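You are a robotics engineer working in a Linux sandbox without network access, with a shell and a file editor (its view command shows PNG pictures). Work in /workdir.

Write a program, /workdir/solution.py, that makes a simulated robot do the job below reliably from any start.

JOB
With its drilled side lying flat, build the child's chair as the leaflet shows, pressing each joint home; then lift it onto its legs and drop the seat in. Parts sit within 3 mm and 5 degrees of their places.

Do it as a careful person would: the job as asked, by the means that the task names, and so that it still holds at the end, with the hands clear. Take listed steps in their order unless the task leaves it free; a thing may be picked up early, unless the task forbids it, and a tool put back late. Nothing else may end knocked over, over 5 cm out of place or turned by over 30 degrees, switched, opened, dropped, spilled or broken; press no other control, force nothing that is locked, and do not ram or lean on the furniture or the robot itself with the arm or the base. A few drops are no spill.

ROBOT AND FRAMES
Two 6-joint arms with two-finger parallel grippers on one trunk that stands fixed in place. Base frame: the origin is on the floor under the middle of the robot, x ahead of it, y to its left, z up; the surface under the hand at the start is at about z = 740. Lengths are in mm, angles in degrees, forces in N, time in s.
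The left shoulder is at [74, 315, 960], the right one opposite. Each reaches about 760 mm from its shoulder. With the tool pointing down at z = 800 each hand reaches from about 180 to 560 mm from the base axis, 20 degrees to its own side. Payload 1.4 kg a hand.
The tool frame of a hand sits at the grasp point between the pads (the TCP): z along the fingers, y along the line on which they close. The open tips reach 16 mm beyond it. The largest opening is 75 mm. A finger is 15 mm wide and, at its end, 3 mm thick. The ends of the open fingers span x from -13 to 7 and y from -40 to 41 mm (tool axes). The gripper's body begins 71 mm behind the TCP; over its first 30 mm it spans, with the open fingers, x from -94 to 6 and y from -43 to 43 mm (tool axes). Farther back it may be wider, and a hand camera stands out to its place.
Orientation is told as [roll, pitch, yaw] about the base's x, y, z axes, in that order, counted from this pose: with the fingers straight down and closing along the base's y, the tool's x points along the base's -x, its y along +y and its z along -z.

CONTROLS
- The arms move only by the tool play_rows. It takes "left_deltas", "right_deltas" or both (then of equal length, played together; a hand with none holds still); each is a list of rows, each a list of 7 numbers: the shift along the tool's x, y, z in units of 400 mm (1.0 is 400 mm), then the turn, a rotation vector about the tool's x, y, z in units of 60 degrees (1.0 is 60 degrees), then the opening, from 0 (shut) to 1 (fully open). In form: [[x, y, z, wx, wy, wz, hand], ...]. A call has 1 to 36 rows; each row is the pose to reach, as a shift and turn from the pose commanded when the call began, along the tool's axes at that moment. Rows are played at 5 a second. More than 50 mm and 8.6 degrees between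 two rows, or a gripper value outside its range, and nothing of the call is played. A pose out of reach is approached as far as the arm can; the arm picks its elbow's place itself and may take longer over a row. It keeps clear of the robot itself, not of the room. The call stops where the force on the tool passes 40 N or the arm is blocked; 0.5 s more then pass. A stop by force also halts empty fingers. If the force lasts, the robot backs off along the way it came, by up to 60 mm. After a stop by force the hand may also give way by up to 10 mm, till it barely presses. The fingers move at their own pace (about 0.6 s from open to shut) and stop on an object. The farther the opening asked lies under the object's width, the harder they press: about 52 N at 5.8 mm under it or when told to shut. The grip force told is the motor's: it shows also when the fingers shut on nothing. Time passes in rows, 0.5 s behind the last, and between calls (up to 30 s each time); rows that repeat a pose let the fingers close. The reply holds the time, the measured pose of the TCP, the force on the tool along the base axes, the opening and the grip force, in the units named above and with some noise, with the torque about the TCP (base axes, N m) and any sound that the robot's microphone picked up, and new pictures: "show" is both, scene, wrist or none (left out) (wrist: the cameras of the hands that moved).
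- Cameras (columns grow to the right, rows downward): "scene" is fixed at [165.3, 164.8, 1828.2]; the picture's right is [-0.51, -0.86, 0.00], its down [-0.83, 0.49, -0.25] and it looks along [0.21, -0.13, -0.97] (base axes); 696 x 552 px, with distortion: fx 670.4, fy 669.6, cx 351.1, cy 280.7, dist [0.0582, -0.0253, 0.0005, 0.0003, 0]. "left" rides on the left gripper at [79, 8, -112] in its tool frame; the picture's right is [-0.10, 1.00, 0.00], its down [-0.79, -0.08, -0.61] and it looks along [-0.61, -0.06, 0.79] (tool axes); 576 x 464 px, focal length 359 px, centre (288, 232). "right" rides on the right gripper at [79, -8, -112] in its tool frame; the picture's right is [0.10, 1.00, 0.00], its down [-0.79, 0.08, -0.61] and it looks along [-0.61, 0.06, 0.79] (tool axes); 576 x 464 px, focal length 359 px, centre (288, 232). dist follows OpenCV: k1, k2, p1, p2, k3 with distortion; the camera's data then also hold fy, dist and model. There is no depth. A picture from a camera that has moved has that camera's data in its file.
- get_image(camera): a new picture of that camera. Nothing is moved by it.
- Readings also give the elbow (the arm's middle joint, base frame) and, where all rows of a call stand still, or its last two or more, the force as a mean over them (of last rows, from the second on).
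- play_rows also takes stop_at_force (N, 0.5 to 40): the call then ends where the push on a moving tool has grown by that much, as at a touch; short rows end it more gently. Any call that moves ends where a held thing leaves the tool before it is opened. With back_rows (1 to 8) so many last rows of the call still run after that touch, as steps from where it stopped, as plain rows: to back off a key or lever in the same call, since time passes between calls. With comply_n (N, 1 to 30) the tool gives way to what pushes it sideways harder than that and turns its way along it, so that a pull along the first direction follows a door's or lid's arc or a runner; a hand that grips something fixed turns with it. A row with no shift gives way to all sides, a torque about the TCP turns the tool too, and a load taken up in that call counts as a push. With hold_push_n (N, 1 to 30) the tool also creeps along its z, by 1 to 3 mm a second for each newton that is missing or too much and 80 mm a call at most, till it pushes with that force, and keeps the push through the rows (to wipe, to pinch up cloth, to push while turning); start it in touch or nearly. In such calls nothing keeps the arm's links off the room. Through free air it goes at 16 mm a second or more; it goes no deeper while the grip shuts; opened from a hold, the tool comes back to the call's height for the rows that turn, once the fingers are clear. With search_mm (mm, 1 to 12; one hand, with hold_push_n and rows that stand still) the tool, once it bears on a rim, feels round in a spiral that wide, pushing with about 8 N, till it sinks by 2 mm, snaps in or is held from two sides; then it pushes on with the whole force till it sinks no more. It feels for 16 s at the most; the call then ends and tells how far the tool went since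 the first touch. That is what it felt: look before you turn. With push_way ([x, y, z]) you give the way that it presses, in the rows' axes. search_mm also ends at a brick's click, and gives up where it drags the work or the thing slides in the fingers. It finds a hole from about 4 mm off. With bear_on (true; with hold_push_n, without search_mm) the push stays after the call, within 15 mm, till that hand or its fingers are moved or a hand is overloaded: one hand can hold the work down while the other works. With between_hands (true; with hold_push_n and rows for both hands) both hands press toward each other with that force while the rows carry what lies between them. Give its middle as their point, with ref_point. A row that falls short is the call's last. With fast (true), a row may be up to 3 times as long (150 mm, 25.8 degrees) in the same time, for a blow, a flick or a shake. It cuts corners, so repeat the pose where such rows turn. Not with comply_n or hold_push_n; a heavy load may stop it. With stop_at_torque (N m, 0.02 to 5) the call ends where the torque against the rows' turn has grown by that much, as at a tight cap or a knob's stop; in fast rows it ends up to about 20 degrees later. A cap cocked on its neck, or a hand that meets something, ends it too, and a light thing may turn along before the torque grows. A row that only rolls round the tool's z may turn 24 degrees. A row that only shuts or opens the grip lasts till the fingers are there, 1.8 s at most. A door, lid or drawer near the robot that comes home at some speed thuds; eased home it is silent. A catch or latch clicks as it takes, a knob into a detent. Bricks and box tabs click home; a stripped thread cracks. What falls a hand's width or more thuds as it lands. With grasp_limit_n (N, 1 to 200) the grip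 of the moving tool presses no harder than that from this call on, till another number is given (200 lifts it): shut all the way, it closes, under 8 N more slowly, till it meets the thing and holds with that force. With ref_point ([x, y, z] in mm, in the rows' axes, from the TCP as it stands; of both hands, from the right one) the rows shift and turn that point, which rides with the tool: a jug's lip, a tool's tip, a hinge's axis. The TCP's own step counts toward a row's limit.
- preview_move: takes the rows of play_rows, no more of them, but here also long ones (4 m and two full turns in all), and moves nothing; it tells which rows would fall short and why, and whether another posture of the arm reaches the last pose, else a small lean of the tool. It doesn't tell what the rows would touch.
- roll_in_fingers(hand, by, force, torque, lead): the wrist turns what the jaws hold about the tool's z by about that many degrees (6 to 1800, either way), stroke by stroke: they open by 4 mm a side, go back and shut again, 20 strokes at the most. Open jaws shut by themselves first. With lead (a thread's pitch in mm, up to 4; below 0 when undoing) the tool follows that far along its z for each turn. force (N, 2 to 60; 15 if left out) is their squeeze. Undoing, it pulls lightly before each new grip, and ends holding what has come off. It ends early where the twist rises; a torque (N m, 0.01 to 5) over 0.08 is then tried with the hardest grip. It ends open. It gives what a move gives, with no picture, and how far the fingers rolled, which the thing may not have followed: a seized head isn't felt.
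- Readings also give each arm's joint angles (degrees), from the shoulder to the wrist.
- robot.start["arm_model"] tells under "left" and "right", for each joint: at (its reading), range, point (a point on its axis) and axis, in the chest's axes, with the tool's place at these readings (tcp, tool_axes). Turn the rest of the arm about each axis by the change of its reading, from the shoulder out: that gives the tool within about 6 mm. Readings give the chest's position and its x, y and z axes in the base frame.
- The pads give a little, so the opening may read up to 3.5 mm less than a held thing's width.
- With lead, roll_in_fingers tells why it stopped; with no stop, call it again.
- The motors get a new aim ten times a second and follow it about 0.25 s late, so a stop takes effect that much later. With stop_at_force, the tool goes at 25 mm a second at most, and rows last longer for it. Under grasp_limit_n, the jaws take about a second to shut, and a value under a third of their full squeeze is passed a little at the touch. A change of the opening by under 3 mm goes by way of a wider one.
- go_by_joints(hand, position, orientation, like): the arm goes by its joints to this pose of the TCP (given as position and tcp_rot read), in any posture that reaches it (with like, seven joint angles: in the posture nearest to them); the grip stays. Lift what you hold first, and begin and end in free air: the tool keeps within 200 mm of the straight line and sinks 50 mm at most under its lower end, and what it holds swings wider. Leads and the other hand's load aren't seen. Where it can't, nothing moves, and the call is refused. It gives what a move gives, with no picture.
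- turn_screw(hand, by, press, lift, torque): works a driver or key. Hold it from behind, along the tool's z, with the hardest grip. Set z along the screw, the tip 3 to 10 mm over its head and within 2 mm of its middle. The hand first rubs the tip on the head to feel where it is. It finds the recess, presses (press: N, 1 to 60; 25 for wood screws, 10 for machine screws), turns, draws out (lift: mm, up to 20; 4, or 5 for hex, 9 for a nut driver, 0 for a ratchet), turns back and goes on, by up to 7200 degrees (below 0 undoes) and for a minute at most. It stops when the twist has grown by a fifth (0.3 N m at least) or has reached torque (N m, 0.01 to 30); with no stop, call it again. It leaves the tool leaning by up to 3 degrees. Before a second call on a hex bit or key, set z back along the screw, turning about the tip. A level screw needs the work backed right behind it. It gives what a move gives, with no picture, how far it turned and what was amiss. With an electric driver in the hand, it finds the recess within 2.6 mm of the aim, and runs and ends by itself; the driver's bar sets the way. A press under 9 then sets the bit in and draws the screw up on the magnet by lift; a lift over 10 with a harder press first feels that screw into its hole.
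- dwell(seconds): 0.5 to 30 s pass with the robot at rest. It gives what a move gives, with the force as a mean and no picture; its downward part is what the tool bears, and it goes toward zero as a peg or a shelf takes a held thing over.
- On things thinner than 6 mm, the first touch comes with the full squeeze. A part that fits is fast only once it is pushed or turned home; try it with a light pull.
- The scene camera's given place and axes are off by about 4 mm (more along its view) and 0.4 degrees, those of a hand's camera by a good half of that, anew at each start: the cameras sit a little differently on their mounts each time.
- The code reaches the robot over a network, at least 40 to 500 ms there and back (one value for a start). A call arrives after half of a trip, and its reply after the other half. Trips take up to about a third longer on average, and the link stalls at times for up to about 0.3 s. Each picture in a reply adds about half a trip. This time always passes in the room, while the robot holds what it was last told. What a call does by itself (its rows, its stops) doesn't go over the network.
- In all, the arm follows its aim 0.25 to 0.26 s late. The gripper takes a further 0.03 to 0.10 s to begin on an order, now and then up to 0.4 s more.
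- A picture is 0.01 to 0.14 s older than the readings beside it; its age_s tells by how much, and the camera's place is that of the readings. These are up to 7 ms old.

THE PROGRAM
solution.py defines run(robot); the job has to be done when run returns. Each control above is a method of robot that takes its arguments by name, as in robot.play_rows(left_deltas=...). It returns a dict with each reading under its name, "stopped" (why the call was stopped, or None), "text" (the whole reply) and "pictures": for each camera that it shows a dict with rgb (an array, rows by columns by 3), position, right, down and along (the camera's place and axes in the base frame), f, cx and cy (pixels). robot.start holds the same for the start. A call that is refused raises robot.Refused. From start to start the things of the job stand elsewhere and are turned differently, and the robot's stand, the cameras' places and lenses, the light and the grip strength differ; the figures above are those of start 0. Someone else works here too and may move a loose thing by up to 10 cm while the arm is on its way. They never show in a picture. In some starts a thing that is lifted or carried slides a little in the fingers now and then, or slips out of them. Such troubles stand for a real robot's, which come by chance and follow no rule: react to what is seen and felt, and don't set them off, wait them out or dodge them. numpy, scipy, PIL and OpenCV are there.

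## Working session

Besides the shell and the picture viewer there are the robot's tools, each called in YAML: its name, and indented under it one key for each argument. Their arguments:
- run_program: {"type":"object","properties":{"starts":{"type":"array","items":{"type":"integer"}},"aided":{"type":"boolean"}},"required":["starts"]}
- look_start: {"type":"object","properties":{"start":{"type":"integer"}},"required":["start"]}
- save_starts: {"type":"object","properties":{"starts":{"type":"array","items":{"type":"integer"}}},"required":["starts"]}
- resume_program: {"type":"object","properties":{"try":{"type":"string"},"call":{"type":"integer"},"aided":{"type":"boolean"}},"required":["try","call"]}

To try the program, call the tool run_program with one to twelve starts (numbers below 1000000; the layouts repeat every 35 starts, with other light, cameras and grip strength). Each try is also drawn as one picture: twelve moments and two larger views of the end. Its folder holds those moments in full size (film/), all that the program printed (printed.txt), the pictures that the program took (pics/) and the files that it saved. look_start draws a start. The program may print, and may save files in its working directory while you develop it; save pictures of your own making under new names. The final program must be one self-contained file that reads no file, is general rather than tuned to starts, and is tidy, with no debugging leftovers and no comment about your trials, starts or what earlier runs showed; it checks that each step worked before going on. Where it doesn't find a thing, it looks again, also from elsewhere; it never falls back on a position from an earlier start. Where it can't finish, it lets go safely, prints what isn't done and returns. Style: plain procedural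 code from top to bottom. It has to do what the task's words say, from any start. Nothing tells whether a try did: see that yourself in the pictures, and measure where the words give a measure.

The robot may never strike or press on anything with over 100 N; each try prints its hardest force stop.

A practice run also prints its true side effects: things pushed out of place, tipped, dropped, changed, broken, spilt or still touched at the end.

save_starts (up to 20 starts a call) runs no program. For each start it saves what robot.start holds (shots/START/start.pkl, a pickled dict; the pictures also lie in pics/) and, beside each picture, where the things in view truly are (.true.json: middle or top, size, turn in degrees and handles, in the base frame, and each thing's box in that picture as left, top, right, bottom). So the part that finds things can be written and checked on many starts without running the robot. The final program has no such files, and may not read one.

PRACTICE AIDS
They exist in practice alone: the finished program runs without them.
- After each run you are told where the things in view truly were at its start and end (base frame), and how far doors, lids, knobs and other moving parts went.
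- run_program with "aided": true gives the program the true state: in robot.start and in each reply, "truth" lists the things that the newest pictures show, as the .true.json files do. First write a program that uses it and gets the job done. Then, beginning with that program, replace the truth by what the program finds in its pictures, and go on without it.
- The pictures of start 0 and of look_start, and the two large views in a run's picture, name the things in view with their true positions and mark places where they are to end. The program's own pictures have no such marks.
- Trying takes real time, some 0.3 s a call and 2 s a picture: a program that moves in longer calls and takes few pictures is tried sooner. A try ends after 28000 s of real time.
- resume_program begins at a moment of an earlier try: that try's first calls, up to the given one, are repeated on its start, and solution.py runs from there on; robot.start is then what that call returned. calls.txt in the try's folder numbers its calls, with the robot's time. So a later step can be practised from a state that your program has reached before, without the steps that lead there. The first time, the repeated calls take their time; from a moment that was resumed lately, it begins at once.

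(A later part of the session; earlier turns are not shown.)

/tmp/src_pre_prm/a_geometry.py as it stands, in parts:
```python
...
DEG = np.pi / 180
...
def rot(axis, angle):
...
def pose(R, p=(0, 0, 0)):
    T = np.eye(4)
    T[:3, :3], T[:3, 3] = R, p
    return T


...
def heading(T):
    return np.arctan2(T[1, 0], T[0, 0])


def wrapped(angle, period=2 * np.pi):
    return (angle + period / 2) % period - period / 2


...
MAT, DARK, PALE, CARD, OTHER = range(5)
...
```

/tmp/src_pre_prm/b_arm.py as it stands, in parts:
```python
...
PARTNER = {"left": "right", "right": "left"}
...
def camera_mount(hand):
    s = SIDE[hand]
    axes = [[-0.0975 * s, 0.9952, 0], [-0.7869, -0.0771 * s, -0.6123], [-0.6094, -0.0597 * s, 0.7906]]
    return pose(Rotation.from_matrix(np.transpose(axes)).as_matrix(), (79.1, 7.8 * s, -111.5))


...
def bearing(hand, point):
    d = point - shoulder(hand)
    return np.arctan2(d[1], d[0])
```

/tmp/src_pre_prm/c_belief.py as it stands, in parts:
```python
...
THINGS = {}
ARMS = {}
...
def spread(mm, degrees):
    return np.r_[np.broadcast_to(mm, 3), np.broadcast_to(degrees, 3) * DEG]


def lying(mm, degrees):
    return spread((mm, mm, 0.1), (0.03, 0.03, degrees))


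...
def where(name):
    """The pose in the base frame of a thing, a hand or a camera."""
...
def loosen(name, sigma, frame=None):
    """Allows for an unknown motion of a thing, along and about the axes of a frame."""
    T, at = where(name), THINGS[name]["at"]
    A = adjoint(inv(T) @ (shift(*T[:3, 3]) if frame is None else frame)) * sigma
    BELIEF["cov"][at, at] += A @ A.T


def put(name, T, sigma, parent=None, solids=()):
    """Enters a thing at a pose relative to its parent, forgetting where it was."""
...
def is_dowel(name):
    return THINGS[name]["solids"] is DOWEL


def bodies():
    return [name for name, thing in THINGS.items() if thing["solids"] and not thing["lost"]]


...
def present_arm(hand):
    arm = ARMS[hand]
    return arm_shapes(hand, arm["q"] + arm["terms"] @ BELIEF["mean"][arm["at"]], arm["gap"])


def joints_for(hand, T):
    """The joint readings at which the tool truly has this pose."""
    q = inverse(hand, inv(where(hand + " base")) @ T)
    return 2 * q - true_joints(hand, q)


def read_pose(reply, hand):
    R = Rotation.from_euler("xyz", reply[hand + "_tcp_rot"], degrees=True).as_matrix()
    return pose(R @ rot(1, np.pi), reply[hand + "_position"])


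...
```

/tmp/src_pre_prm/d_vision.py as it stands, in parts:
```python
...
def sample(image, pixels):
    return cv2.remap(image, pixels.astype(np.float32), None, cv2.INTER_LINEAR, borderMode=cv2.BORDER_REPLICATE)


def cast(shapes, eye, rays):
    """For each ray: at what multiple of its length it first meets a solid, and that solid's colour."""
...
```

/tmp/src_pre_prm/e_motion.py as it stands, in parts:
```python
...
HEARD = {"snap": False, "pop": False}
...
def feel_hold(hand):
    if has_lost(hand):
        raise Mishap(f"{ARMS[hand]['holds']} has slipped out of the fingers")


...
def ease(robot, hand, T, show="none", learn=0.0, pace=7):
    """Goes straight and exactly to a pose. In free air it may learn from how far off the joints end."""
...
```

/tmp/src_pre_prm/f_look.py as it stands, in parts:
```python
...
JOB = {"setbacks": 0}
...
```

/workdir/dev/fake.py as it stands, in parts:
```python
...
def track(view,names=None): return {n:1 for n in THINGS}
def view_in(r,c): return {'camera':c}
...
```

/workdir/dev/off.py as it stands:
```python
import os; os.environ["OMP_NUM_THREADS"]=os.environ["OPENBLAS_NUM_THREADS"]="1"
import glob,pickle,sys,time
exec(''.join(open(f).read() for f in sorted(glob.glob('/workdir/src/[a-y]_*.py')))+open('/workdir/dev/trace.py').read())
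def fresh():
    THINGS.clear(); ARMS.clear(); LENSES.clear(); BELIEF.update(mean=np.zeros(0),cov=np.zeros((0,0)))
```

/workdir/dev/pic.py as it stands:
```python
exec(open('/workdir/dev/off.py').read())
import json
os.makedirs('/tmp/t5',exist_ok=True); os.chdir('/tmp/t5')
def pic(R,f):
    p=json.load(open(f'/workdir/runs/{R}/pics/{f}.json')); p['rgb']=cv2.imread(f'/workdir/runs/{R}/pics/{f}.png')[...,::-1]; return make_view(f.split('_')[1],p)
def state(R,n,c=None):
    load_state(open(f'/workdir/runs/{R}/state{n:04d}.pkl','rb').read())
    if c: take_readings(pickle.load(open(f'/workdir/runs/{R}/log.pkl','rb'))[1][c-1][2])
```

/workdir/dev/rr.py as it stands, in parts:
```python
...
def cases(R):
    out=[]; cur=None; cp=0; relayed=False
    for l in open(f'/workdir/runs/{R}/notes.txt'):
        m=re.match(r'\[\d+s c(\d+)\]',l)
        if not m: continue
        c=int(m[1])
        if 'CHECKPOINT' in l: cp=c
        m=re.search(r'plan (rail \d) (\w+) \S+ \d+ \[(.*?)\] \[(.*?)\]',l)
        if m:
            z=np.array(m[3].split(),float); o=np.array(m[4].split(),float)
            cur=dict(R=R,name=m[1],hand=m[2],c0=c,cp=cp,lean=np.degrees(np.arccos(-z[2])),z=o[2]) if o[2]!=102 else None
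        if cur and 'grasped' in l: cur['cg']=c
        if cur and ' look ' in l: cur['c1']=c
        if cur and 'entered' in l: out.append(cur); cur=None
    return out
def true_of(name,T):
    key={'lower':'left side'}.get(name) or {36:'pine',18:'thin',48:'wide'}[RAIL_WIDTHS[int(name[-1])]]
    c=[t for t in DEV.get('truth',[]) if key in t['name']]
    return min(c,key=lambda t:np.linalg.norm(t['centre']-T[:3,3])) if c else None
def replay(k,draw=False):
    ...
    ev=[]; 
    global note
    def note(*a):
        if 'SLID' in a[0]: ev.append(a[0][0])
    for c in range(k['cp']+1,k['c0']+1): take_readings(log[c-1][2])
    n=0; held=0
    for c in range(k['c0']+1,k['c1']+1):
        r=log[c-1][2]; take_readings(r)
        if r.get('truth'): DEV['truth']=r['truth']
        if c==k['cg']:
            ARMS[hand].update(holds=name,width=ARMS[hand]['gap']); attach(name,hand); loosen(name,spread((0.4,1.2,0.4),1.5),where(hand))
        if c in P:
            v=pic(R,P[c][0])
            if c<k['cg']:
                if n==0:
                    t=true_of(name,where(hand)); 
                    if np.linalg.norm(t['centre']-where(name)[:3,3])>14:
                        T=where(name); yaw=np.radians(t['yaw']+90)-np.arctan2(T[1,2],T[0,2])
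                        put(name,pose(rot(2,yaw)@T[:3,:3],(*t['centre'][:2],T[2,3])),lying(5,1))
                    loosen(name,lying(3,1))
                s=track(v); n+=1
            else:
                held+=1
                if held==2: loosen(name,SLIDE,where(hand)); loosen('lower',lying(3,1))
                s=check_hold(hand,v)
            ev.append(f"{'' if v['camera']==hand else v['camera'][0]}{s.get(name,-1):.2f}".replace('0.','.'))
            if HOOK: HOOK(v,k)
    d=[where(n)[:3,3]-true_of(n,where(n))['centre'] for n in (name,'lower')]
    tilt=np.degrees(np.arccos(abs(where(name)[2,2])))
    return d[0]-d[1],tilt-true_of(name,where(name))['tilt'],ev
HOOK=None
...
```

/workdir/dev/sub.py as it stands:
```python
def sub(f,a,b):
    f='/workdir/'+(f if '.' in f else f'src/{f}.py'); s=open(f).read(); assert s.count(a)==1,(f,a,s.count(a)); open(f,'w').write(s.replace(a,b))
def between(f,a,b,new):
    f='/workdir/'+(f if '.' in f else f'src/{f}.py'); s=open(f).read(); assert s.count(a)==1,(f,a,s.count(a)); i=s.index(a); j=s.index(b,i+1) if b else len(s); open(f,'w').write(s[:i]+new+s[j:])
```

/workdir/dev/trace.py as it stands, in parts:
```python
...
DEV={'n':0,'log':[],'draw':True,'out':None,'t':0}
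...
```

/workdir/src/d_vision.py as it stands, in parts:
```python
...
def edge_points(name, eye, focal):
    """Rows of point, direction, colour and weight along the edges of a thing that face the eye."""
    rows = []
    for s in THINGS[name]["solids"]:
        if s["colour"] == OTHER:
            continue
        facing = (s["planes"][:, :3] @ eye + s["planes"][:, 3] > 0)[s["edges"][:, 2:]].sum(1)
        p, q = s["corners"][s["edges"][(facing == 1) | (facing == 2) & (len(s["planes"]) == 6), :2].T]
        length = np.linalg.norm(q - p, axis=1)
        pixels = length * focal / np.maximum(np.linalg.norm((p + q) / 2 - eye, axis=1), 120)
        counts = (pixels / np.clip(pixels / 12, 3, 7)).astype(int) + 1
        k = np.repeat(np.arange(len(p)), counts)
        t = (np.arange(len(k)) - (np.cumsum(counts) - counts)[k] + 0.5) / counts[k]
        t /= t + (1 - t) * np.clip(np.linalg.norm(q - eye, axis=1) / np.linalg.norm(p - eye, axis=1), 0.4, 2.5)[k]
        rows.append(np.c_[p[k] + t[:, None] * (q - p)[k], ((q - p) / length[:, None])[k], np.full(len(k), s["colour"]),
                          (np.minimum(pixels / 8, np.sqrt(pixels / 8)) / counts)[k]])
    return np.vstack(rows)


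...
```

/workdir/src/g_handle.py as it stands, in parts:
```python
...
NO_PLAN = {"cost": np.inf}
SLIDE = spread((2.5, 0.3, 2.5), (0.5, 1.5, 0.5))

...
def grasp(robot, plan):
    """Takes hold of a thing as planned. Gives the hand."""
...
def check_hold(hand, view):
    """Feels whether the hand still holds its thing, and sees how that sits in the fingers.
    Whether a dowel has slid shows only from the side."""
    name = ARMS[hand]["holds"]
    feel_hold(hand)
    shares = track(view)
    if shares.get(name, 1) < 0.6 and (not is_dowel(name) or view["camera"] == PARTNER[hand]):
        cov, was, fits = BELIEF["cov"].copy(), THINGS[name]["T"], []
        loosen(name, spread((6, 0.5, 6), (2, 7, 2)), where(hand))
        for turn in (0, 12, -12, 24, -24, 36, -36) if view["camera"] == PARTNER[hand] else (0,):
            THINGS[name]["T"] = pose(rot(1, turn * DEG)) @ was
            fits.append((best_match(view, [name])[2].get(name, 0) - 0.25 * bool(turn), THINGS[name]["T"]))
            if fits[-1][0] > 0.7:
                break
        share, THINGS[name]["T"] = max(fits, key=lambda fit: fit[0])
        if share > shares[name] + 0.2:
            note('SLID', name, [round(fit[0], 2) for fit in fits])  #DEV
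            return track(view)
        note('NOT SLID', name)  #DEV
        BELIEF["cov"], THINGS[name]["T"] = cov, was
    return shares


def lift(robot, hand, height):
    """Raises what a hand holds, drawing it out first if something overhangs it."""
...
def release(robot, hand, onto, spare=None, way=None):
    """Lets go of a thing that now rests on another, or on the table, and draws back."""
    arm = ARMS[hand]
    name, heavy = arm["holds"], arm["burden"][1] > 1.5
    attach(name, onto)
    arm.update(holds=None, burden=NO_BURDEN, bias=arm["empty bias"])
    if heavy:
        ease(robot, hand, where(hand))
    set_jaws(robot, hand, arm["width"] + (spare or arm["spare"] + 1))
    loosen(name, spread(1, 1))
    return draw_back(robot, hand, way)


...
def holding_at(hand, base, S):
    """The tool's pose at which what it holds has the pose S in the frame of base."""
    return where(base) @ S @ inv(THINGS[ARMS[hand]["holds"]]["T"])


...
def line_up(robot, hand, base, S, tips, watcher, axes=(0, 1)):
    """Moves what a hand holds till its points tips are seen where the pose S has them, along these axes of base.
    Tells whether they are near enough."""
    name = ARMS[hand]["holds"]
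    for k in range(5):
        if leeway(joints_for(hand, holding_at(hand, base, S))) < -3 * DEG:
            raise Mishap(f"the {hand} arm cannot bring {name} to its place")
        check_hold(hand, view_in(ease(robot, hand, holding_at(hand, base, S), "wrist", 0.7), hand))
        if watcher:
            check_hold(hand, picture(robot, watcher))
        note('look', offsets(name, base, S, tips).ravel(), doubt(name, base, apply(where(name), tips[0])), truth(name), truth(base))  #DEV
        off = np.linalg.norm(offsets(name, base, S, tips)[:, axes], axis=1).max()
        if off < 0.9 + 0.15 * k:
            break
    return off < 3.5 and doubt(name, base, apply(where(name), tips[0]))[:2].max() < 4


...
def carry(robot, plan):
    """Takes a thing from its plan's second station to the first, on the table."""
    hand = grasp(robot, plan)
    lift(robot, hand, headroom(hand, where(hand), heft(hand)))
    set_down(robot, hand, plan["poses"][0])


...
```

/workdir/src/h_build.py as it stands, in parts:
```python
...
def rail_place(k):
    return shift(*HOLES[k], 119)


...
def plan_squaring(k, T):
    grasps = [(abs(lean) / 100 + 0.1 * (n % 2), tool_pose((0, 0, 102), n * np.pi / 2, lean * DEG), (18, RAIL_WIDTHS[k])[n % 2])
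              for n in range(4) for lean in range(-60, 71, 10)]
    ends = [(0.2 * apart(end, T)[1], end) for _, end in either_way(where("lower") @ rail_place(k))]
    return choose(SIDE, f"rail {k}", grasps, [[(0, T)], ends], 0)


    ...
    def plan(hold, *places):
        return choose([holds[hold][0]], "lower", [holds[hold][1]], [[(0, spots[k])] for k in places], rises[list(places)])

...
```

View /workdir/v/m.png

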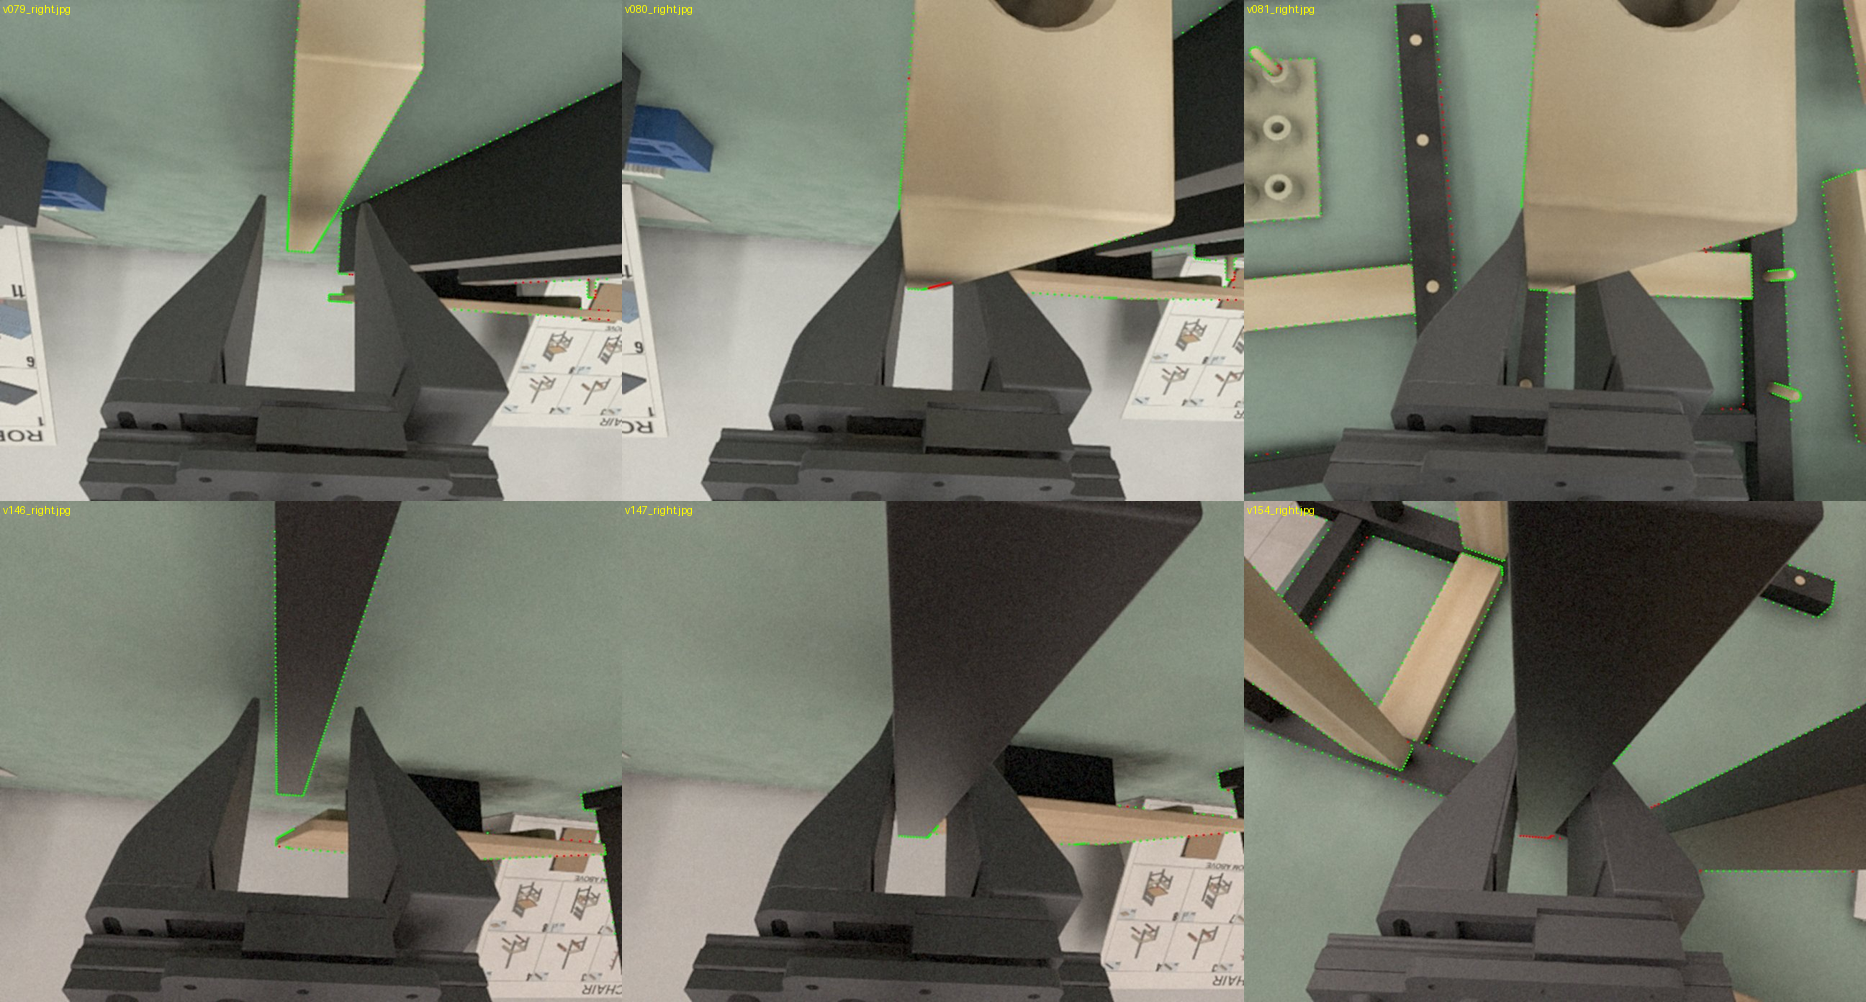

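```bash
cd /workdir && python3 - <<'F'
exec(open('/workdir/dev/sub.py').read())
sub('dev/rr.py',"if 'CHECKPOINT' in l: cp=c","if 'CHECKPOINT' in l: cp=c; relayed=False\n        if ' down [' in l or 'found again' in l: relayed=True")
sub('dev/rr.py',"cur=dict(R=R,","cur=dict(R=R,relayed=relayed,")
sub('dev/rr.py',"if cur and 'grasped' in l: cur['cg']=c","if cur and 'grasped' in l:\n            cur['cg']=c; m=re.search(r'T\\[(.*?)\\] y(\\S+) t\\S+ d\\[(.*?)\\]',l)\n            if m: cur['at']=(np.array(eval(m[1]))+np.array(m[3].split(),float),float(m[2]))")
between('dev/rr.py',"                    t=true_of(name,where(hand))","                    loosen(name,lying(3,1))","""                    if k['relayed']:
                        T=where(name); yaw=np.radians(k['at'][1]+90)-np.arctan2(T[1,2],T[0,2])
                        put(name,pose(rot(2,yaw)@T[:3,:3],(*k['at'][0][:2],T[2,3])),lying(1,0.7))
""")
sub('dev/rr.py',"if r.get('truth'): DEV['truth']=r['truth']","if r.get('truth'): DEV['truth']=r['truth']+[t for t in DEV.get('truth',[]) if 'left side' in t['name'] and not any('left side' in u['name'] for u in r['truth'])]")
sub('dev/rr.py',"    return d[0]-d[1],","    M=THINGS[name]['T']; n=max((M[:3,0],M[:3,1]),key=lambda a:abs(a[1])); n=n*np.sign(n[1]); ev.insert(0,f'[y{n@M[:3,3]:+.1f} rz{n[0]/DEG:+.1f} rx{n[2]/DEG:+.1f}]')\n    return d[0]-d[1],")
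F
cat > /tmp/graze.py <<'F'
STAT={DARK:[],PALE:[]}
def HOOK(v,k):
    if v['camera']=='scene': return
    px=np.dstack(np.meshgrid(np.arange(8,568,5.),np.arange(8,456,5.))).reshape(-1,2)
    T=v['T']; out=[]
    shapes=[(where(n),THINGS[n]['solids']) for n in bodies() if n!='room']+present_arm('left')+present_arm('right')
    for dx,dy in ((0,0),(3,0),(-3,0),(0,3),(0,-3)):
        rays=np.c_[(px+(dx,dy)-v['centre'])/v['f'],np.ones(len(px))]
        d,c=cast(shapes,T[:3,3],rays@T[:3,:3].T); out.append((rays*np.minimum(d,1e5)[:,None],c))
    X=[o[0] for o in out]
    n1=np.cross(X[1]-X[0],X[3]-X[0]); n2=np.cross(X[2]-X[0],X[4]-X[0]); n1/=np.linalg.norm(n1,axis=1)[:,None]; n2/=np.linalg.norm(n2,axis=1)[:,None]
    cos=abs((n1*X[0]).sum(1))/np.linalg.norm(X[0],axis=1); K=sample(v['kinds'],px[None])[0]
    for col,ch in ((DARK,4),(PALE,2)):
        ok=np.all([o[1]==col for o in out],axis=0)&((n1*n2).sum(1)>.9999)
        STAT[col].append(np.c_[cos[ok],K[ok,ch]])
import atexit
@atexit.register
def _():
    for col in STAT:
        S=np.vstack(STAT[col]); e=[0,.03,.06,.09,.12,.15,.2,.25,.3,.4,.6,1]
        for a,b in zip(e,e[1:]):
            m=(S[:,0]>=a)&(S[:,0]<b); print(col,a,b,m.sum(),(S[m,1]<.3).mean().round(2))
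F
(PATCH=/tmp/graze.py python3 dev/rr.py 028/60 028/61 028/62 028/63 028/64 > /tmp/a.txt 2>&1 &  PATCH=/tmp/graze.py python3 dev/rr.py 028/65 028/66 028/67 028/68 028/69 > /tmp/b.txt 2>&1; wait); cat /tmp/a.txt /tmp/b.txt
```

```text
028_start60 rail 0 r L55 z-60 [ 0.3  0.5 -0.1] t0.0    [y-0.1 rz+0.0 rx+0.1] 1.00 1.00 -1.00 1.00 l.97 1.00 l.94
028_start60 rail 1 r L65 z0 [-0.8  0.2  0.2] t0.1    [y-0.1 rz+0.2 rx-0.0] 1.00 1.00 1.00 1.00 l1.00 1.00 l1.00 1.00 l1.00
Traceback (most recent call last):
  File "/workdir/dev/rr.py", line 80, in <module>
    if sys.argv[0].endswith('rr.py'): main_(sys.argv[1:])
                                      ~~~~~^^^^^^^^^^^^^^
  File "/workdir/dev/rr.py", line 74, in main_
    try: e,t,ev=replay(k,bool(os.environ.get('DRAW')))
                ~~~~~~^^^^^^^^^^^^^^^^^^^^^^^^^^^^^^^^
  File "/workdir/dev/rr.py", line 53, in replay
    T=where(name); yaw=np.radians(k['at'][1]+90)-np.arctan2(T[1,2],T[0,2])
                                  ~^^^^^^
KeyError: 'at'
<string>:22: RuntimeWarning: Mean of empty slice.
numpy/_core/_methods.py:144: RuntimeWarning: invalid value encountered in scalar divide
  ret = ret.dtype.type(ret / rcount)
1 0 0.03 0 nan
1 0.03 0.06 0 nan
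1 0.06 0.09 0 nan
1 0.09 0.12 0 nan
1 0.12 0.15 0 nan
1 0.15 0.2 2 1.0
1 0.2 0.25 61 0.8
1 0.25 0.3 184 0.17
1 0.3 0.4 996 0.1
1 0.4 0.6 5197 0.01
1 0.6 1 7981 0.01
2 0 0.03 0 nan
2 0.03 0.06 0 nan
2 0.06 0.09 37 0.0
2 0.09 0.12 208 0.0
2 0.12 0.15 329 0.0
2 0.15 0.2 295 0.0
2 0.2 0.25 268 0.3
2 0.25 0.3 404 0.16
2 0.3 0.4 1331 0.12
2 0.4 0.6 3986 0.01
2 0.6 1 9581 0.0
028_start65 rail 0 r L65 z-30 [ 0.8 -0.4 -0.1] t0.1    [y-0.2 rz+0.1 rx-0.3] .94 1.00 .80 .92 l1.00 .87 l1.00 .90 l1.00
028_start65 rail 1 r L55 z-30 [-1.7 -0.4 -1. ] t0.2    [y-0.1 rz-0.0 rx-0.4] .21 .11 -1.00 -1.00 S l1.00 .96 l.98
028_start65 rail 2 r L65 z0 [0.6 0.7 1.6] t-0.8    [y+0.0 rz+0.3 rx-0.4] .97 .99 s1.00 1.00 .87 l1.00 .93 l.98 .94 l1.00 .94 l1.00
028_start65 rail 3 r L55 z0 [-0.5  0.1  0.3] t0.2    [y-0.1 rz-0.3 rx-0.7] .85 .64 s.94 1.00 1.00 l.98 1.00 l1.00
028_start65 rail 5 r L55 z90 [212.6 293.1 135. ] t-89.9 !! [y+0.1 rz+0.4 rx-0.3] .90 .73 1.00 1.00 l.96 1.00 l1.00 1.00 l.97 1.00 l.94
028_start65 rail 4 r L45 z0 [ 2.3 -5.4 -4.3] t-3.1 !! [y+3.8 rz+0.1 rx-2.9] .56 .77 -1.00 N .18 l.97 S .59 l.98 S .90 l.80
028_start66 rail 0 r L55 z0 [ 0.1 -0.4  0. ] t0.1    [y-0.1 rz-0.0 rx-0.1] .88 .92 1.00 1.00 l.97 1.00 l.99
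028_start66 rail 1 r L45 z0 [-0.1  0.4  0.8] t0.2    [y-0.2 rz-0.1 rx+0.1] .91 .85 .95 .97 l1.00 .96 l1.00
028_start66 rail 2 ERR 'NoneType' object is not subscriptable
028_start66 rail 3 ERR 'NoneType' object is not subscriptable
028_start66 rail 5 ERR 'NoneType' object is not subscriptable
028_start66 rail 4 r L55 z0 [ 1.1 -3.8 -0.4] t2.2 !! [y+2.8 rz-1.2 rx+0.7] .85 .57 s1.00 1.00 .95 S l.99 S .96 S l1.00 .62 l.99
028_start67 rail 0 r L65 z-30 [ 0.6 -0.5  0.3] t0.2    [y-0.0 rz+0.2 rx+0.7] 1.00 1.00 1.00 1.00 l1.00 1.00 l1.00 1.00 l1.00
028_start67 rail 1 l L45 z0 [-0.9  0.3  0.6] t-0.8    [y+0.4 rz+0.5 rx-0.0] 1.00 .96 1.00 1.00 r1.00 1.00 r.95 1.00 r.89
028_start67 rail 2 r L55 z60 [ 0.2  0.8 -0.4] t0.0    [y+0.2 rz+0.2 rx-0.3] 1.00 1.00 1.00 1.00 l.98 .98 l.96 1.00 l.94
028_start67 rail 3 r L65 z-30 [-1.4  0.9  0.8] t0.2    [y+0.1 rz-0.1 rx-0.3] 1.00 1.00 1.00 1.00 l.97 1.00 l1.00
028_start67 rail 5 r L75 z0 [-0.3 -1.1 -0. ] t0.1    [y+0.1 rz-0.1 rx+0.1] .95 .95 s.73 1.00 1.00 l.99 1.00 l.99 1.00 l.92 1.00 l.97
028_start67 rail 4 r L55 z0 [0.  0.5 0.7] t0.3    [y+0.3 rz-0.5 rx-0.7] 1.00 1.00 1.00 .62 l1.00 S .57 l.99 S .43 l.99 N .45 l.99
028_start68 rail 0 r L55 z-60 [ 0.2  0.4 -0.3] t0.1    [y+0.0 rz+0.4 rx+0.1] 1.00 1.00 1.00 .96 l.97 1.00 l1.00
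028_start68 rail 1 r L55 z-60 [-1.5  1.2 -0.5] t-0.7    [y-0.1 rz+0.0 rx-0.0] 1.00 1.00 1.00 1.00 l.91 1.00 l1.00
Traceback (most recent call last):
  File "/workdir/dev/rr.py", line 80, in <module>
    if sys.argv[0].endswith('rr.py'): main_(sys.argv[1:])
                                      ~~~~~^^^^^^^^^^^^^^
  File "/workdir/dev/rr.py", line 74, in main_
    try: e,t,ev=replay(k,bool(os.environ.get('DRAW')))
                ~~~~~~^^^^^^^^^^^^^^^^^^^^^^^^^^^^^^^^
  File "/workdir/dev/rr.py", line 53, in replay
    T=where(name); yaw=np.radians(k['at'][1]+90)-np.arctan2(T[1,2],T[0,2])
                                  ~^^^^^^
KeyError: 'at'
1 0 0.03 105 0.39
1 0.03 0.06 356 0.1
1 0.06 0.09 331 0.03
1 0.09 0.12 456 0.24
1 0.12 0.15 645 0.32
1 0.15 0.2 2089 0.3
1 0.2 0.25 3483 0.27
1 0.25 0.3 4811 0.13
1 0.3 0.4 12075 0.02
1 0.4 0.6 45434 0.01
1 0.6 1 113684 0.01
2 0 0.03 257 0.37
2 0.03 0.06 950 0.18
2 0.06 0.09 997 0.16
2 0.09 0.12 1657 0.12
2 0.12 0.15 2388 0.08
2 0.15 0.2 4149 0.1
2 0.2 0.25 4166 0.15
2 0.25 0.3 4543 0.15
2 0.3 0.4 10178 0.15
2 0.4 0.6 26926 0.17
2 0.6 1 73942 0.03
```

```bash
cd /workdir && cat > /tmp/ang.py <<'F'
exec(open('/workdir/dev/rr.py').read())
A=[]
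for R in sorted(os.listdir('/workdir/runs')):
    if R[:3] not in('027','028'): continue
    log=pickle.load(open(f'/workdir/runs/{R}/log.pkl','rb'))[1]; o=[]
    for k in cases(R):
        r=next(log[c][2] for c in range(k['c1']-1,0,-1) if 'left_tcp_rot' in log[c][2]); h=k['hand']; T=read_pose(r,h); C=read_pose(r,PARTNER[h])@camera_mount(PARTNER[h])
        s=T[:3,3]-C[:3,3]; y=np.arctan2(T[1,1],T[0,1])
        o.append(f"{k['name'][-1]}:{wrapped(y-np.arctan2(s[1],s[0]),np.pi)/DEG:.0f}/{wrapped(y-bearing(PARTNER[h],T[:3,3]),np.pi)/DEG:.0f}")
    print(R,*o)
F
python3 /tmp/ang.py; grep -h -B3 -A3 "SLID rail 1" runs/027_start93/notes.txt | cut -c1-200
```

```text
027_start80 0:-52/-77 1:45/41 2:-22/-53 3:42/48 5:24/-15 4:58/32
027_start82 0:-48/-76 1:-18/-62 2:4/-36 3:62/69 5:49/30 4:35/17
027_start84 0:54/64 1:41/47 2:-13/-30 3:37/57 5:17/-15 4:40/-9
027_start86 0:-40/-74 1:27/68 2:-49/-49 3:-26/-44 5:-4/-10 4:52/56
027_start88 0:-45/-73 1:-65/-66 2:-29/-49 3:74/77 5:-12/-24 4:51/58
027_start89 0:-38/-69 1:44/71 2:4/-41 3:77/81 5:-76/86 4:46/47
027_start91 0:-60/-58 1:-46/-40 2:-71/-69 3:85/-89 5:-26/-28 4:41/7
027_start92 0:51/62 1:24/60 2:4/-48 3:55/59 5:-34/-21 4:-19/-17
027_start93 0:27/41 1:-64/-64 2:-29/-44 3:-46/-57 5:-2/-21 4:-63/-90
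027_start94 0:-23/-68 0:-48/-65 1:46/59 2:-28/-59 3:84/82 5:6/-28 4:21/8
028_start60 0:-75/82 1:52/57 2:-4/-39 3:67/65 5:-34/-78 4:-87/48
028_start61 0:23/39 1:-46/-67 2:-21/-45 3:60/62 5:4/-21 4:45/13
028_start62 0:60/64 1:41/62 2:-18/-48 3:47/57 5:-21/-22 4:-11/11
028_start63 0:-47/-76 1:-59/-70 2:74/42 3:-36/-28 5:-56/80 4:-68/55
028_start64 0:-22/-56 1:23/53 2:-2/-45 3:67/75 5:3/-21 4:39/14
028_start65 0:90/79 1:43/47 2:60/60 3:78/71 5:27/-12 4:52/38
028_start66 0:-49/-73 1:39/44 2:-39/-64 3:24/37 5:36/-15 4:58/37
028_start67 0:-86/62 1:24/70 2:-6/-47 3:89/-88 5:-27/-22 4:-61/58
028_start68 0:53/74 1:80/67 2:-16/-49 3:-14/-28 5:1/-24 4:54/57
028_start69 0:-41/-73 1:30/44 2:-25/-49 3:54/52 5:0/-15 4:42/36
[503s c134] ease right [-0.38  1.04 -1.38] [ 0.06  0.26 -0.22  0.26 -0.01 -0.07] bias [ 0.03 -0.   -0.05 -0.05  0.04 -0.07] F [ 0.  -0.1 -1.3]
[505s c135] grasped rail 1 17.2 |rail 1 T[434, -235, 758] y-86 t90 d[0.8 1.4 0.1]
[508s c136]   view 78 right 9 rail 1:0.05 rail 3:0.64 dowel 0:0.27
[508s c136] SLID rail 1
[508s c136]   view 79 right 9 rail 1:0.79 rail 3:0.64 dowel 0:0.61
[508s c136] lifted |rail 1 T[434, -235, 792] y-86 t91 d[1.3 0.8 3. ] [ 434.59 -232.61  807.38] [ 0.3 -0.2 -2.8] (array([ 0.57, -1.01,  0.58]), np.float64(0.769824))
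[522s c138]   view 80 right 8 rail 1:0.83
```

```bash
cd /workdir && python3 - <<'F'
exec(open('/workdir/dev/sub.py').read())
sub('g_handle','''    Whether a dowel or a rail has slid shows only from the side."""''','''    Whether a dowel has slid shows only from the side."""''')
sub('g_handle','''(len(THINGS[name]["solids"]) > 1 or view''','''(not is_dowel(name) or view''')
sub('g_handle','''        loosen(name, spread((6, 0.5, 6), (2, 7, 2)), where(hand))
''','''        loosen(name, spread((6, 0.5, 6), (2, 7, 2)) * (1 if is_heavy(hand) else ALONG_PADS), where(hand))
''')
sub('g_handle','''* (1, 0, 1, 0, 1, 0)) @''','''* ALONG_PADS) @''')
sub('g_handle','''SLIDE = spread(''','''ALONG_PADS = np.array([1, 0, 1, 0, 1, 0])
SLIDE = spread(''')
sub('g_handle','''def settle(hand, G):''','''def is_heavy(hand):
    return ARMS[hand]["burden"][1] > 1.5


def settle(hand, G):''')
sub('g_handle','''arm["holds"], arm["burden"][1] > 1.5''','''arm["holds"], is_heavy(hand)''')
sub('g_handle','''        check_hold(hand, view_in(ease(robot, hand, holding_at(hand, base, S), "wrist", 0.7), hand))
        if watcher:''','''        reply = ease(robot, hand, holding_at(hand, base, S), "wrist", 0.7)
        feel_hold(hand)
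        track(view_in(reply, hand))
        if watcher:''')
sub('h_build','''    hand = grasp(robot, plan)
    lift(robot, hand, 50)
    HEARD''','''    hand = grasp(robot, plan)
    settle(hand, plan["G"])
    lift(robot, hand, 50)
    HEARD''')
sub('d_vision','''that face the eye."""''','''that face the eye.
    A dark face that is seen edge on mirrors what is behind it, so its edges are left out."""''')
sub('d_vision','''        facing = (s["planes"][:, :3] @ eye + s["planes"][:, 3] > 0)[s["edges"][:, 2:]].sum(1)
''','''        heights = (s["planes"][:, :3] @ eye + s["planes"][:, 3])[s["edges"][:, 2:]]
        facing = (heights > 0).sum(1) * ~((heights > 0) & (heights < 12) & (s["colour"] == DARK)).any(1)
''')
sub('dev/rr.py',"s=check_hold(hand,v)","s=check_hold(hand,v) if held<3 or v['camera']!=hand else track(v)")
F
time (python3 dev/rr.py $(cat /tmp/hard.txt) > /tmp/a.txt 2>&1 & python3 dev/rr.py 028/65:4 028/66:4 028/67:4 027/93:1 028/65:4 028/66:4 028/67:4 027/93:1 028/65:4 028/66:4 028/67:4 027/93:1 028/65:4 028/66:4 028/67:4 027/93:1 027/91:2 028/61:2345 028/62:2345 > /tmp/b.txt 2>&1; wait); cut -c1-170 /tmp/a.txt; cut -c1-170 /tmp/b.txt
```

```text
026_start37 rail 1 l L45 z0 [-0.   0.1  0.4] t0.1    [y-0.1 rz+0.2 rx-0.1] 1.00 1.00 .93 1.00 r1.00 1.00 r.94 1.00 r.98 1.00 r1.00
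026_start38 rail 0 r L45 z0 [ 1.  -1.1  0.6] t-0.7    [y+0.1 rz-0.4 rx+0.1] 1.00 1.00 .94 .95 l.97 1.00 l.95 1.00 l.97
026_start41 rail 0 r L45 z0 [0.2 0.2 0.3] t0.0    [y+0.0 rz-0.2 rx+0.2] 1.00 .99 .62 1.00 l.98 1.00 l1.00
026_start46 rail 4 r L75 z0 [-0.4  0.4  1.2] t0.1    [y+0.2 rz-0.0 rx-0.0] 1.00 1.00 s.82 1.00 1.00 l.98 1.00 S l.93 1.00 l.93 1.00 l.93 1.00 l.93
027_start93 rail 1 r L45 z0 [0.5 0.3 0.7] t0.3    [y+0.0 rz+0.1 rx-0.2] 1.00 .99 .62 1.00 l1.00 1.00 l.86 1.00 l.82
027_start94 rail 0 r L45 z0 [-1.6 -0.1 -0.6] t0.0    [y-0.0 rz-0.0 rx-0.1] .57 .20 N .08 N .08 S l.90 1.00 l.97 1.00 l.95 1.00 l.93
027_start94 rail 0 r L65 z90 [ 0.1 -1.   0. ] t0.6    [y+0.0 rz-0.2 rx+0.4] .35 .22 N .44 S .46 S l.98 .75 l.97
028_start64 rail 1 l L85 z30 [0.1 0.3 0.5] t0.1    [y+0.0 rz+0.1 rx-0.2] 1.00 1.00 S .91 1.00 r.95 1.00 r.98 1.00 r.97
028_start65 rail 0 r L65 z-30 [ 0.6  0.2 -0. ] t0.4    [y-0.1 rz+0.1 rx+0.1] .94 1.00 .65 .91 l1.00 .92 l1.00 .94 l1.00
028_start65 rail 1 r L55 z-30 [-1.7 -0.3 -0.9] t0.2    [y-0.1 rz+0.1 rx-0.3] .21 .09 -1.00 -1.00 S l1.00 .96 l.98
028_start65 rail 3 r L55 z0 [-0.6 -0.2  0.5] t0.1    [y-0.1 rz+0.3 rx-0.0] .96 .98 s.94 1.00 1.00 l1.00 1.00 l.98
028_start65 rail 4 r L45 z0 [ 0.3 -0.4 -0.4] t-0.3    [y+0.1 rz+0.4 rx+0.0] .98 .98 -1.00 -1.00 l.96 -1.00 l1.00 -1.00 l.98
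028_start66 rail 0 r L55 z0 [ 0.1 -0.4  0. ] t0.1    [y-0.1 rz+0.0 rx-0.0] .89 .92 1.00 .98 l.97 1.00 l.99
028_start66 rail 1 r L45 z0 [-0.   0.3  0.7] t0.2    [y-0.2 rz-0.1 rx+0.1] .91 .85 .95 .98 l1.00 .96 l1.00
028_start66 rail 4 r L55 z0 [-0.6  0.5 -0.1] t0.2    [y+0.0 rz+0.1 rx+0.1] .98 .98 s1.00 1.00 1.00 l.99 1.00 l.99 1.00 l.99
028_start67 rail 0 r L65 z-30 [ 0.6 -0.4  0.3] t0.2    [y-0.0 rz+0.1 rx+0.3] 1.00 1.00 .94 1.00 l1.00 1.00 l1.00 1.00 l1.00
028_start67 rail 1 l L45 z0 [-2.1  0.2  0.5] t-0.5    [y+0.1 rz+0.3 rx-0.3] 1.00 .96 1.00 .94 r.94 .84 r.84 .81 r.89
028_start67 rail 3 r L65 z-30 [-1.4  0.9  0.8] t0.2    [y+0.1 rz+0.0 rx-0.2] 1.00 1.00 1.00 1.00 l1.00 1.00 l1.00
028_start67 rail 4 r L55 z0 [-0.2  0.2  0.5] t0.1    [y+0.0 rz-0.4 rx-0.5] 1.00 1.00 1.00 .65 l1.00 .50 l.99 .43 l.99 .38 l.99
028_start68 rail 0 r L55 z-60 [ 0.2  0.4 -0.3] t0.1    [y+0.1 rz+0.2 rx-0.0] 1.00 1.00 1.00 .93 l.97 1.00 l1.00
028_start68 rail 1 r L55 z-60 [-1.5  1.2 -0.6] t-0.7    [y-0.1 rz+0.0 rx-0.0] 1.00 1.00 1.00 1.00 l.91 1.00 l1.00
028_start69 rail 4 r L45 z0 [-1.2  0.3  0.7] t0.0    [y+0.1 rz+0.3 rx-0.0] 1.00 1.00 -1.00 -1.00 l1.00 -1.00 l1.00 -1.00 l.98
028_start60 rail 0 r L55 z-60 [ 0.2  0.5 -0. ] t0.0    [y-0.1 rz+0.0 rx+0.0] 1.00 1.00 -1.00 1.00 l.97 1.00 l.94
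028_start60 rail 4 r L55 z0 [-1.6 -0.3 -0.2] t0.2    [y-0.0 rz+0.0 rx-0.2] 1.00 1.00 1.00 .93 l1.00 .75 l1.00 .86 l1.00
027_start80 rail 4 r L45 z0 [-0.1  0.2 -0.2] t0.2    [y+0.3 rz+0.2 rx-0.2] .92 .95 -1.00 -1.00 l.99 -1.00 l.99 -1.00 l1.00
027_start82 rail 5 r L45 z0 [ 1.   0.1 -0. ] t0.3    [y+0.1 rz+0.3 rx-0.1] .97 .98 -1.00 -1.00 l1.00 -1.00 l.97
027_start89 rail 5 r L45 z0 [ 0.8 -1.7 -0.6] t0.1    [y-0.0 rz-0.1 rx+0.1] .98 .95 -1.00 -1.00 l.79 -1.00 l.80 -1.00 l1.00
027_start89 rail 4 no truth
mean 0.91 over 2.2: 0 of 27
028_start65 rail 4 r L45 z0 [ 0.3 -0.4 -0.4] t-0.3    [y+0.1 rz+0.4 rx+0.0] .98 .98 -1.00 -1.00 l.96 -1.00 l1.00 -1.00 l.98
028_start66 rail 4 r L55 z0 [-0.6  0.5 -0.1] t0.2    [y+0.0 rz+0.1 rx+0.1] .98 .98 s1.00 1.00 1.00 l.99 1.00 l.99 1.00 l.99
028_start67 rail 4 r L55 z0 [-0.2  0.2  0.5] t0.1    [y+0.0 rz-0.4 rx-0.5] 1.00 1.00 1.00 .61 l1.00 .50 l.99 .43 l.99 .36 l.99
027_start93 rail 1 r L45 z0 [0.5 0.3 0.7] t0.3    [y+0.0 rz+0.1 rx-0.2] 1.00 .99 .62 1.00 l1.00 1.00 l.86 1.00 l.82
028_start65 rail 4 r L45 z0 [ 0.3 -0.4 -0.4] t-0.3    [y+0.1 rz+0.4 rx+0.0] .98 .98 -1.00 -1.00 l.96 -1.00 l1.00 -1.00 l.98
028_start66 rail 4 r L55 z0 [-0.6  0.5 -0.1] t0.2    [y+0.0 rz+0.1 rx+0.1] .98 .98 s1.00 1.00 1.00 l.99 1.00 l.99 1.00 l.99
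028_start67 rail 4 r L55 z0 [-0.2  0.2  0.5] t0.1    [y+0.0 rz-0.4 rx-0.5] 1.00 1.00 1.00 .65 l1.00 .50 l.99 .43 l.99 .38 l.99
027_start93 rail 1 r L45 z0 [0.5 0.3 0.7] t0.3    [y+0.0 rz+0.1 rx-0.2] 1.00 .99 .62 .98 l1.00 1.00 l.86 1.00 l.82
028_start65 rail 4 r L45 z0 [ 0.3 -0.4 -0.4] t-0.3    [y+0.1 rz+0.4 rx+0.0] .98 .98 -1.00 -1.00 l.96 -1.00 l1.00 -1.00 l.98
028_start66 rail 4 r L55 z0 [-0.6  0.5 -0.1] t0.2    [y+0.0 rz+0.1 rx+0.1] .98 .98 s1.00 1.00 1.00 l.99 1.00 l.99 1.00 l.99
028_start67 rail 4 r L55 z0 [-0.2  0.2  0.5] t0.1    [y+0.0 rz-0.4 rx-0.5] 1.00 1.00 1.00 .61 l1.00 .50 l.99 .43 l.99 .36 l.99
027_start93 rail 1 r L45 z0 [0.5 0.3 0.7] t0.3    [y+0.0 rz+0.1 rx-0.2] 1.00 .99 .62 .98 l1.00 1.00 l.86 1.00 l.82
028_start65 rail 4 r L45 z0 [ 0.3 -0.4 -0.4] t-0.3    [y+0.1 rz+0.4 rx+0.0] .98 .98 -1.00 -1.00 l.96 -1.00 l1.00 -1.00 l.98
028_start66 rail 4 r L55 z0 [-0.6  0.5 -0.1] t0.2    [y+0.0 rz+0.1 rx+0.1] .98 .98 s1.00 1.00 1.00 l.99 1.00 l.99 1.00 l.99
028_start67 rail 4 r L55 z0 [-0.2  0.2  0.5] t0.1    [y+0.0 rz-0.4 rx-0.5] 1.00 1.00 1.00 .61 l1.00 .50 l.99 .43 l.99 .36 l.99
027_start93 rail 1 r L45 z0 [0.5 0.3 0.7] t0.3    [y+0.0 rz+0.1 rx-0.2] 1.00 .99 .62 1.00 l1.00 1.00 l.86 1.00 l.82
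027_start91 rail 2 l L65 z-30 [-0.5 -0.2  0.1] t0.3    [y-0.1 rz+0.1 rx+0.1] .67 .63 1.00 1.00 r1.00 1.00 r1.00
028_start61 rail 2 ERR 'at'
028_start61 rail 3 r L55 z-60 [-0.2  0.1  0.2] t0.1    [y+0.1 rz+0.1 rx+0.1] 1.00 1.00 1.00 .96 l1.00 .98 l.92 .95 l1.00
028_start61 rail 5 ERR 'at'
028_start61 rail 4 r L75 z0 [ 0.3 -0.2 -0.2] t0.4    [y+0.1 rz-0.0 rx+0.2] .91 .86 s1.00 1.00 1.00 l1.00 1.00 l1.00 1.00 l1.00
028_start62 rail 2 ERR 'at'
028_start62 rail 3 r L55 z-60 [ 0.5 -0.6 -0.2] t0.1    [y+0.1 rz+0.2 rx+0.3] 1.00 1.00 1.00 1.00 l1.00 1.00 l1.00 1.00 l1.00
028_start62 rail 5 ERR 'at'
028_start62 rail 4 ERR 'at'
mean 0.52 over 2.2: 0 of 20
real	1m35.077s
user	2m23.953s
sys	0m3.899s
```

```bash
cd /workdir && cat > /tmp/t.py <<'F'
exec(open('/workdir/dev/pic.py').read())
state('028_start66',299); JOB['setbacks']=0
print(where('lower')[:3,3],heading(where('lower'))/DEG, heading(THINGS['rail 4']['T'])/DEG)
for a in (15,30,45,60,66,70,75,78,82,90,100,110,120,135,150):
    p=plan_squaring(4,where('lower')@rail_place(4)@pose(rot(2,a*DEG)))
    print(a,p['cost'],*([p['hand'],p['spare'],p['width'],p['G'][:3,2],*[(joints_for(p['hand'],T@p['G'])/DEG).round() for T in p['poses']]] if 'G' in p else []))
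F
python3 /tmp/t.py
```

```text
[ 412.93 -153.06  749.1 ] -1.216818557482519 78.0016316162777
15 0.25419845266304353 right 17 18 [ 0.34  0.   -0.94] [ 6. 30. 69. 63. -2. -8.] [ 7. 30. 69. 63.  3.  6.]
30 0.3236727369789205 right 17 18 [ 0.34  0.   -0.94] [  6.  31.  68.  65.  -8. -23.] [ 7. 30. 69. 63.  3.  6.]
45 0.4570796326794894 right 17 18 [ 0.5   0.   -0.87] [  3.  24.  79.  55. -19. -38.] [ 7. 20. 86. 47.  4.  6.]
60 0.5129550970627776 right 17 18 [ 0.5   0.   -0.87] [  1.  28.  73.  64. -25. -54.] [ 7. 20. 86. 47.  4.  6.]
66 0.617641317288964 right 17 18 [ 0.5   0.   -0.87] [  1.  30.  70.  68. -27. -61.] [ 7. 20. 86. 47.  4.  6.]
70 0.7603832953730421 right 17 18 [ 0.5   0.   -0.87] [  1.  32.  67.  71. -28. -66.] [ 7. 20. 86. 47.  4.  6.]
75 1.242299488857452 right 17 18 [ 0.64  0.   -0.77] [ -3.  31.  71.  70. -39. -74.] [  8.  12. 100.  30.   6.   6.]
78 inf
82 inf
90 inf
100 inf
110 inf
120 1.203074814367926 right 17 18 [-0.64  0.   -0.77] [16. 31. 70. 70. 39. 72.] [  8.  12. 100.  30.   6.   6.]
135 0.46189829526416015 right 17 18 [-0.5   0.   -0.87] [11. 28. 73. 64. 25. 53.] [ 7. 20. 86. 47.  4.  6.]
150 0.40471975511965963 right 17 18 [-0.5   0.   -0.87] [10. 24. 79. 55. 20. 36.] [ 7. 20. 86. 47.  4.  6.]
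```

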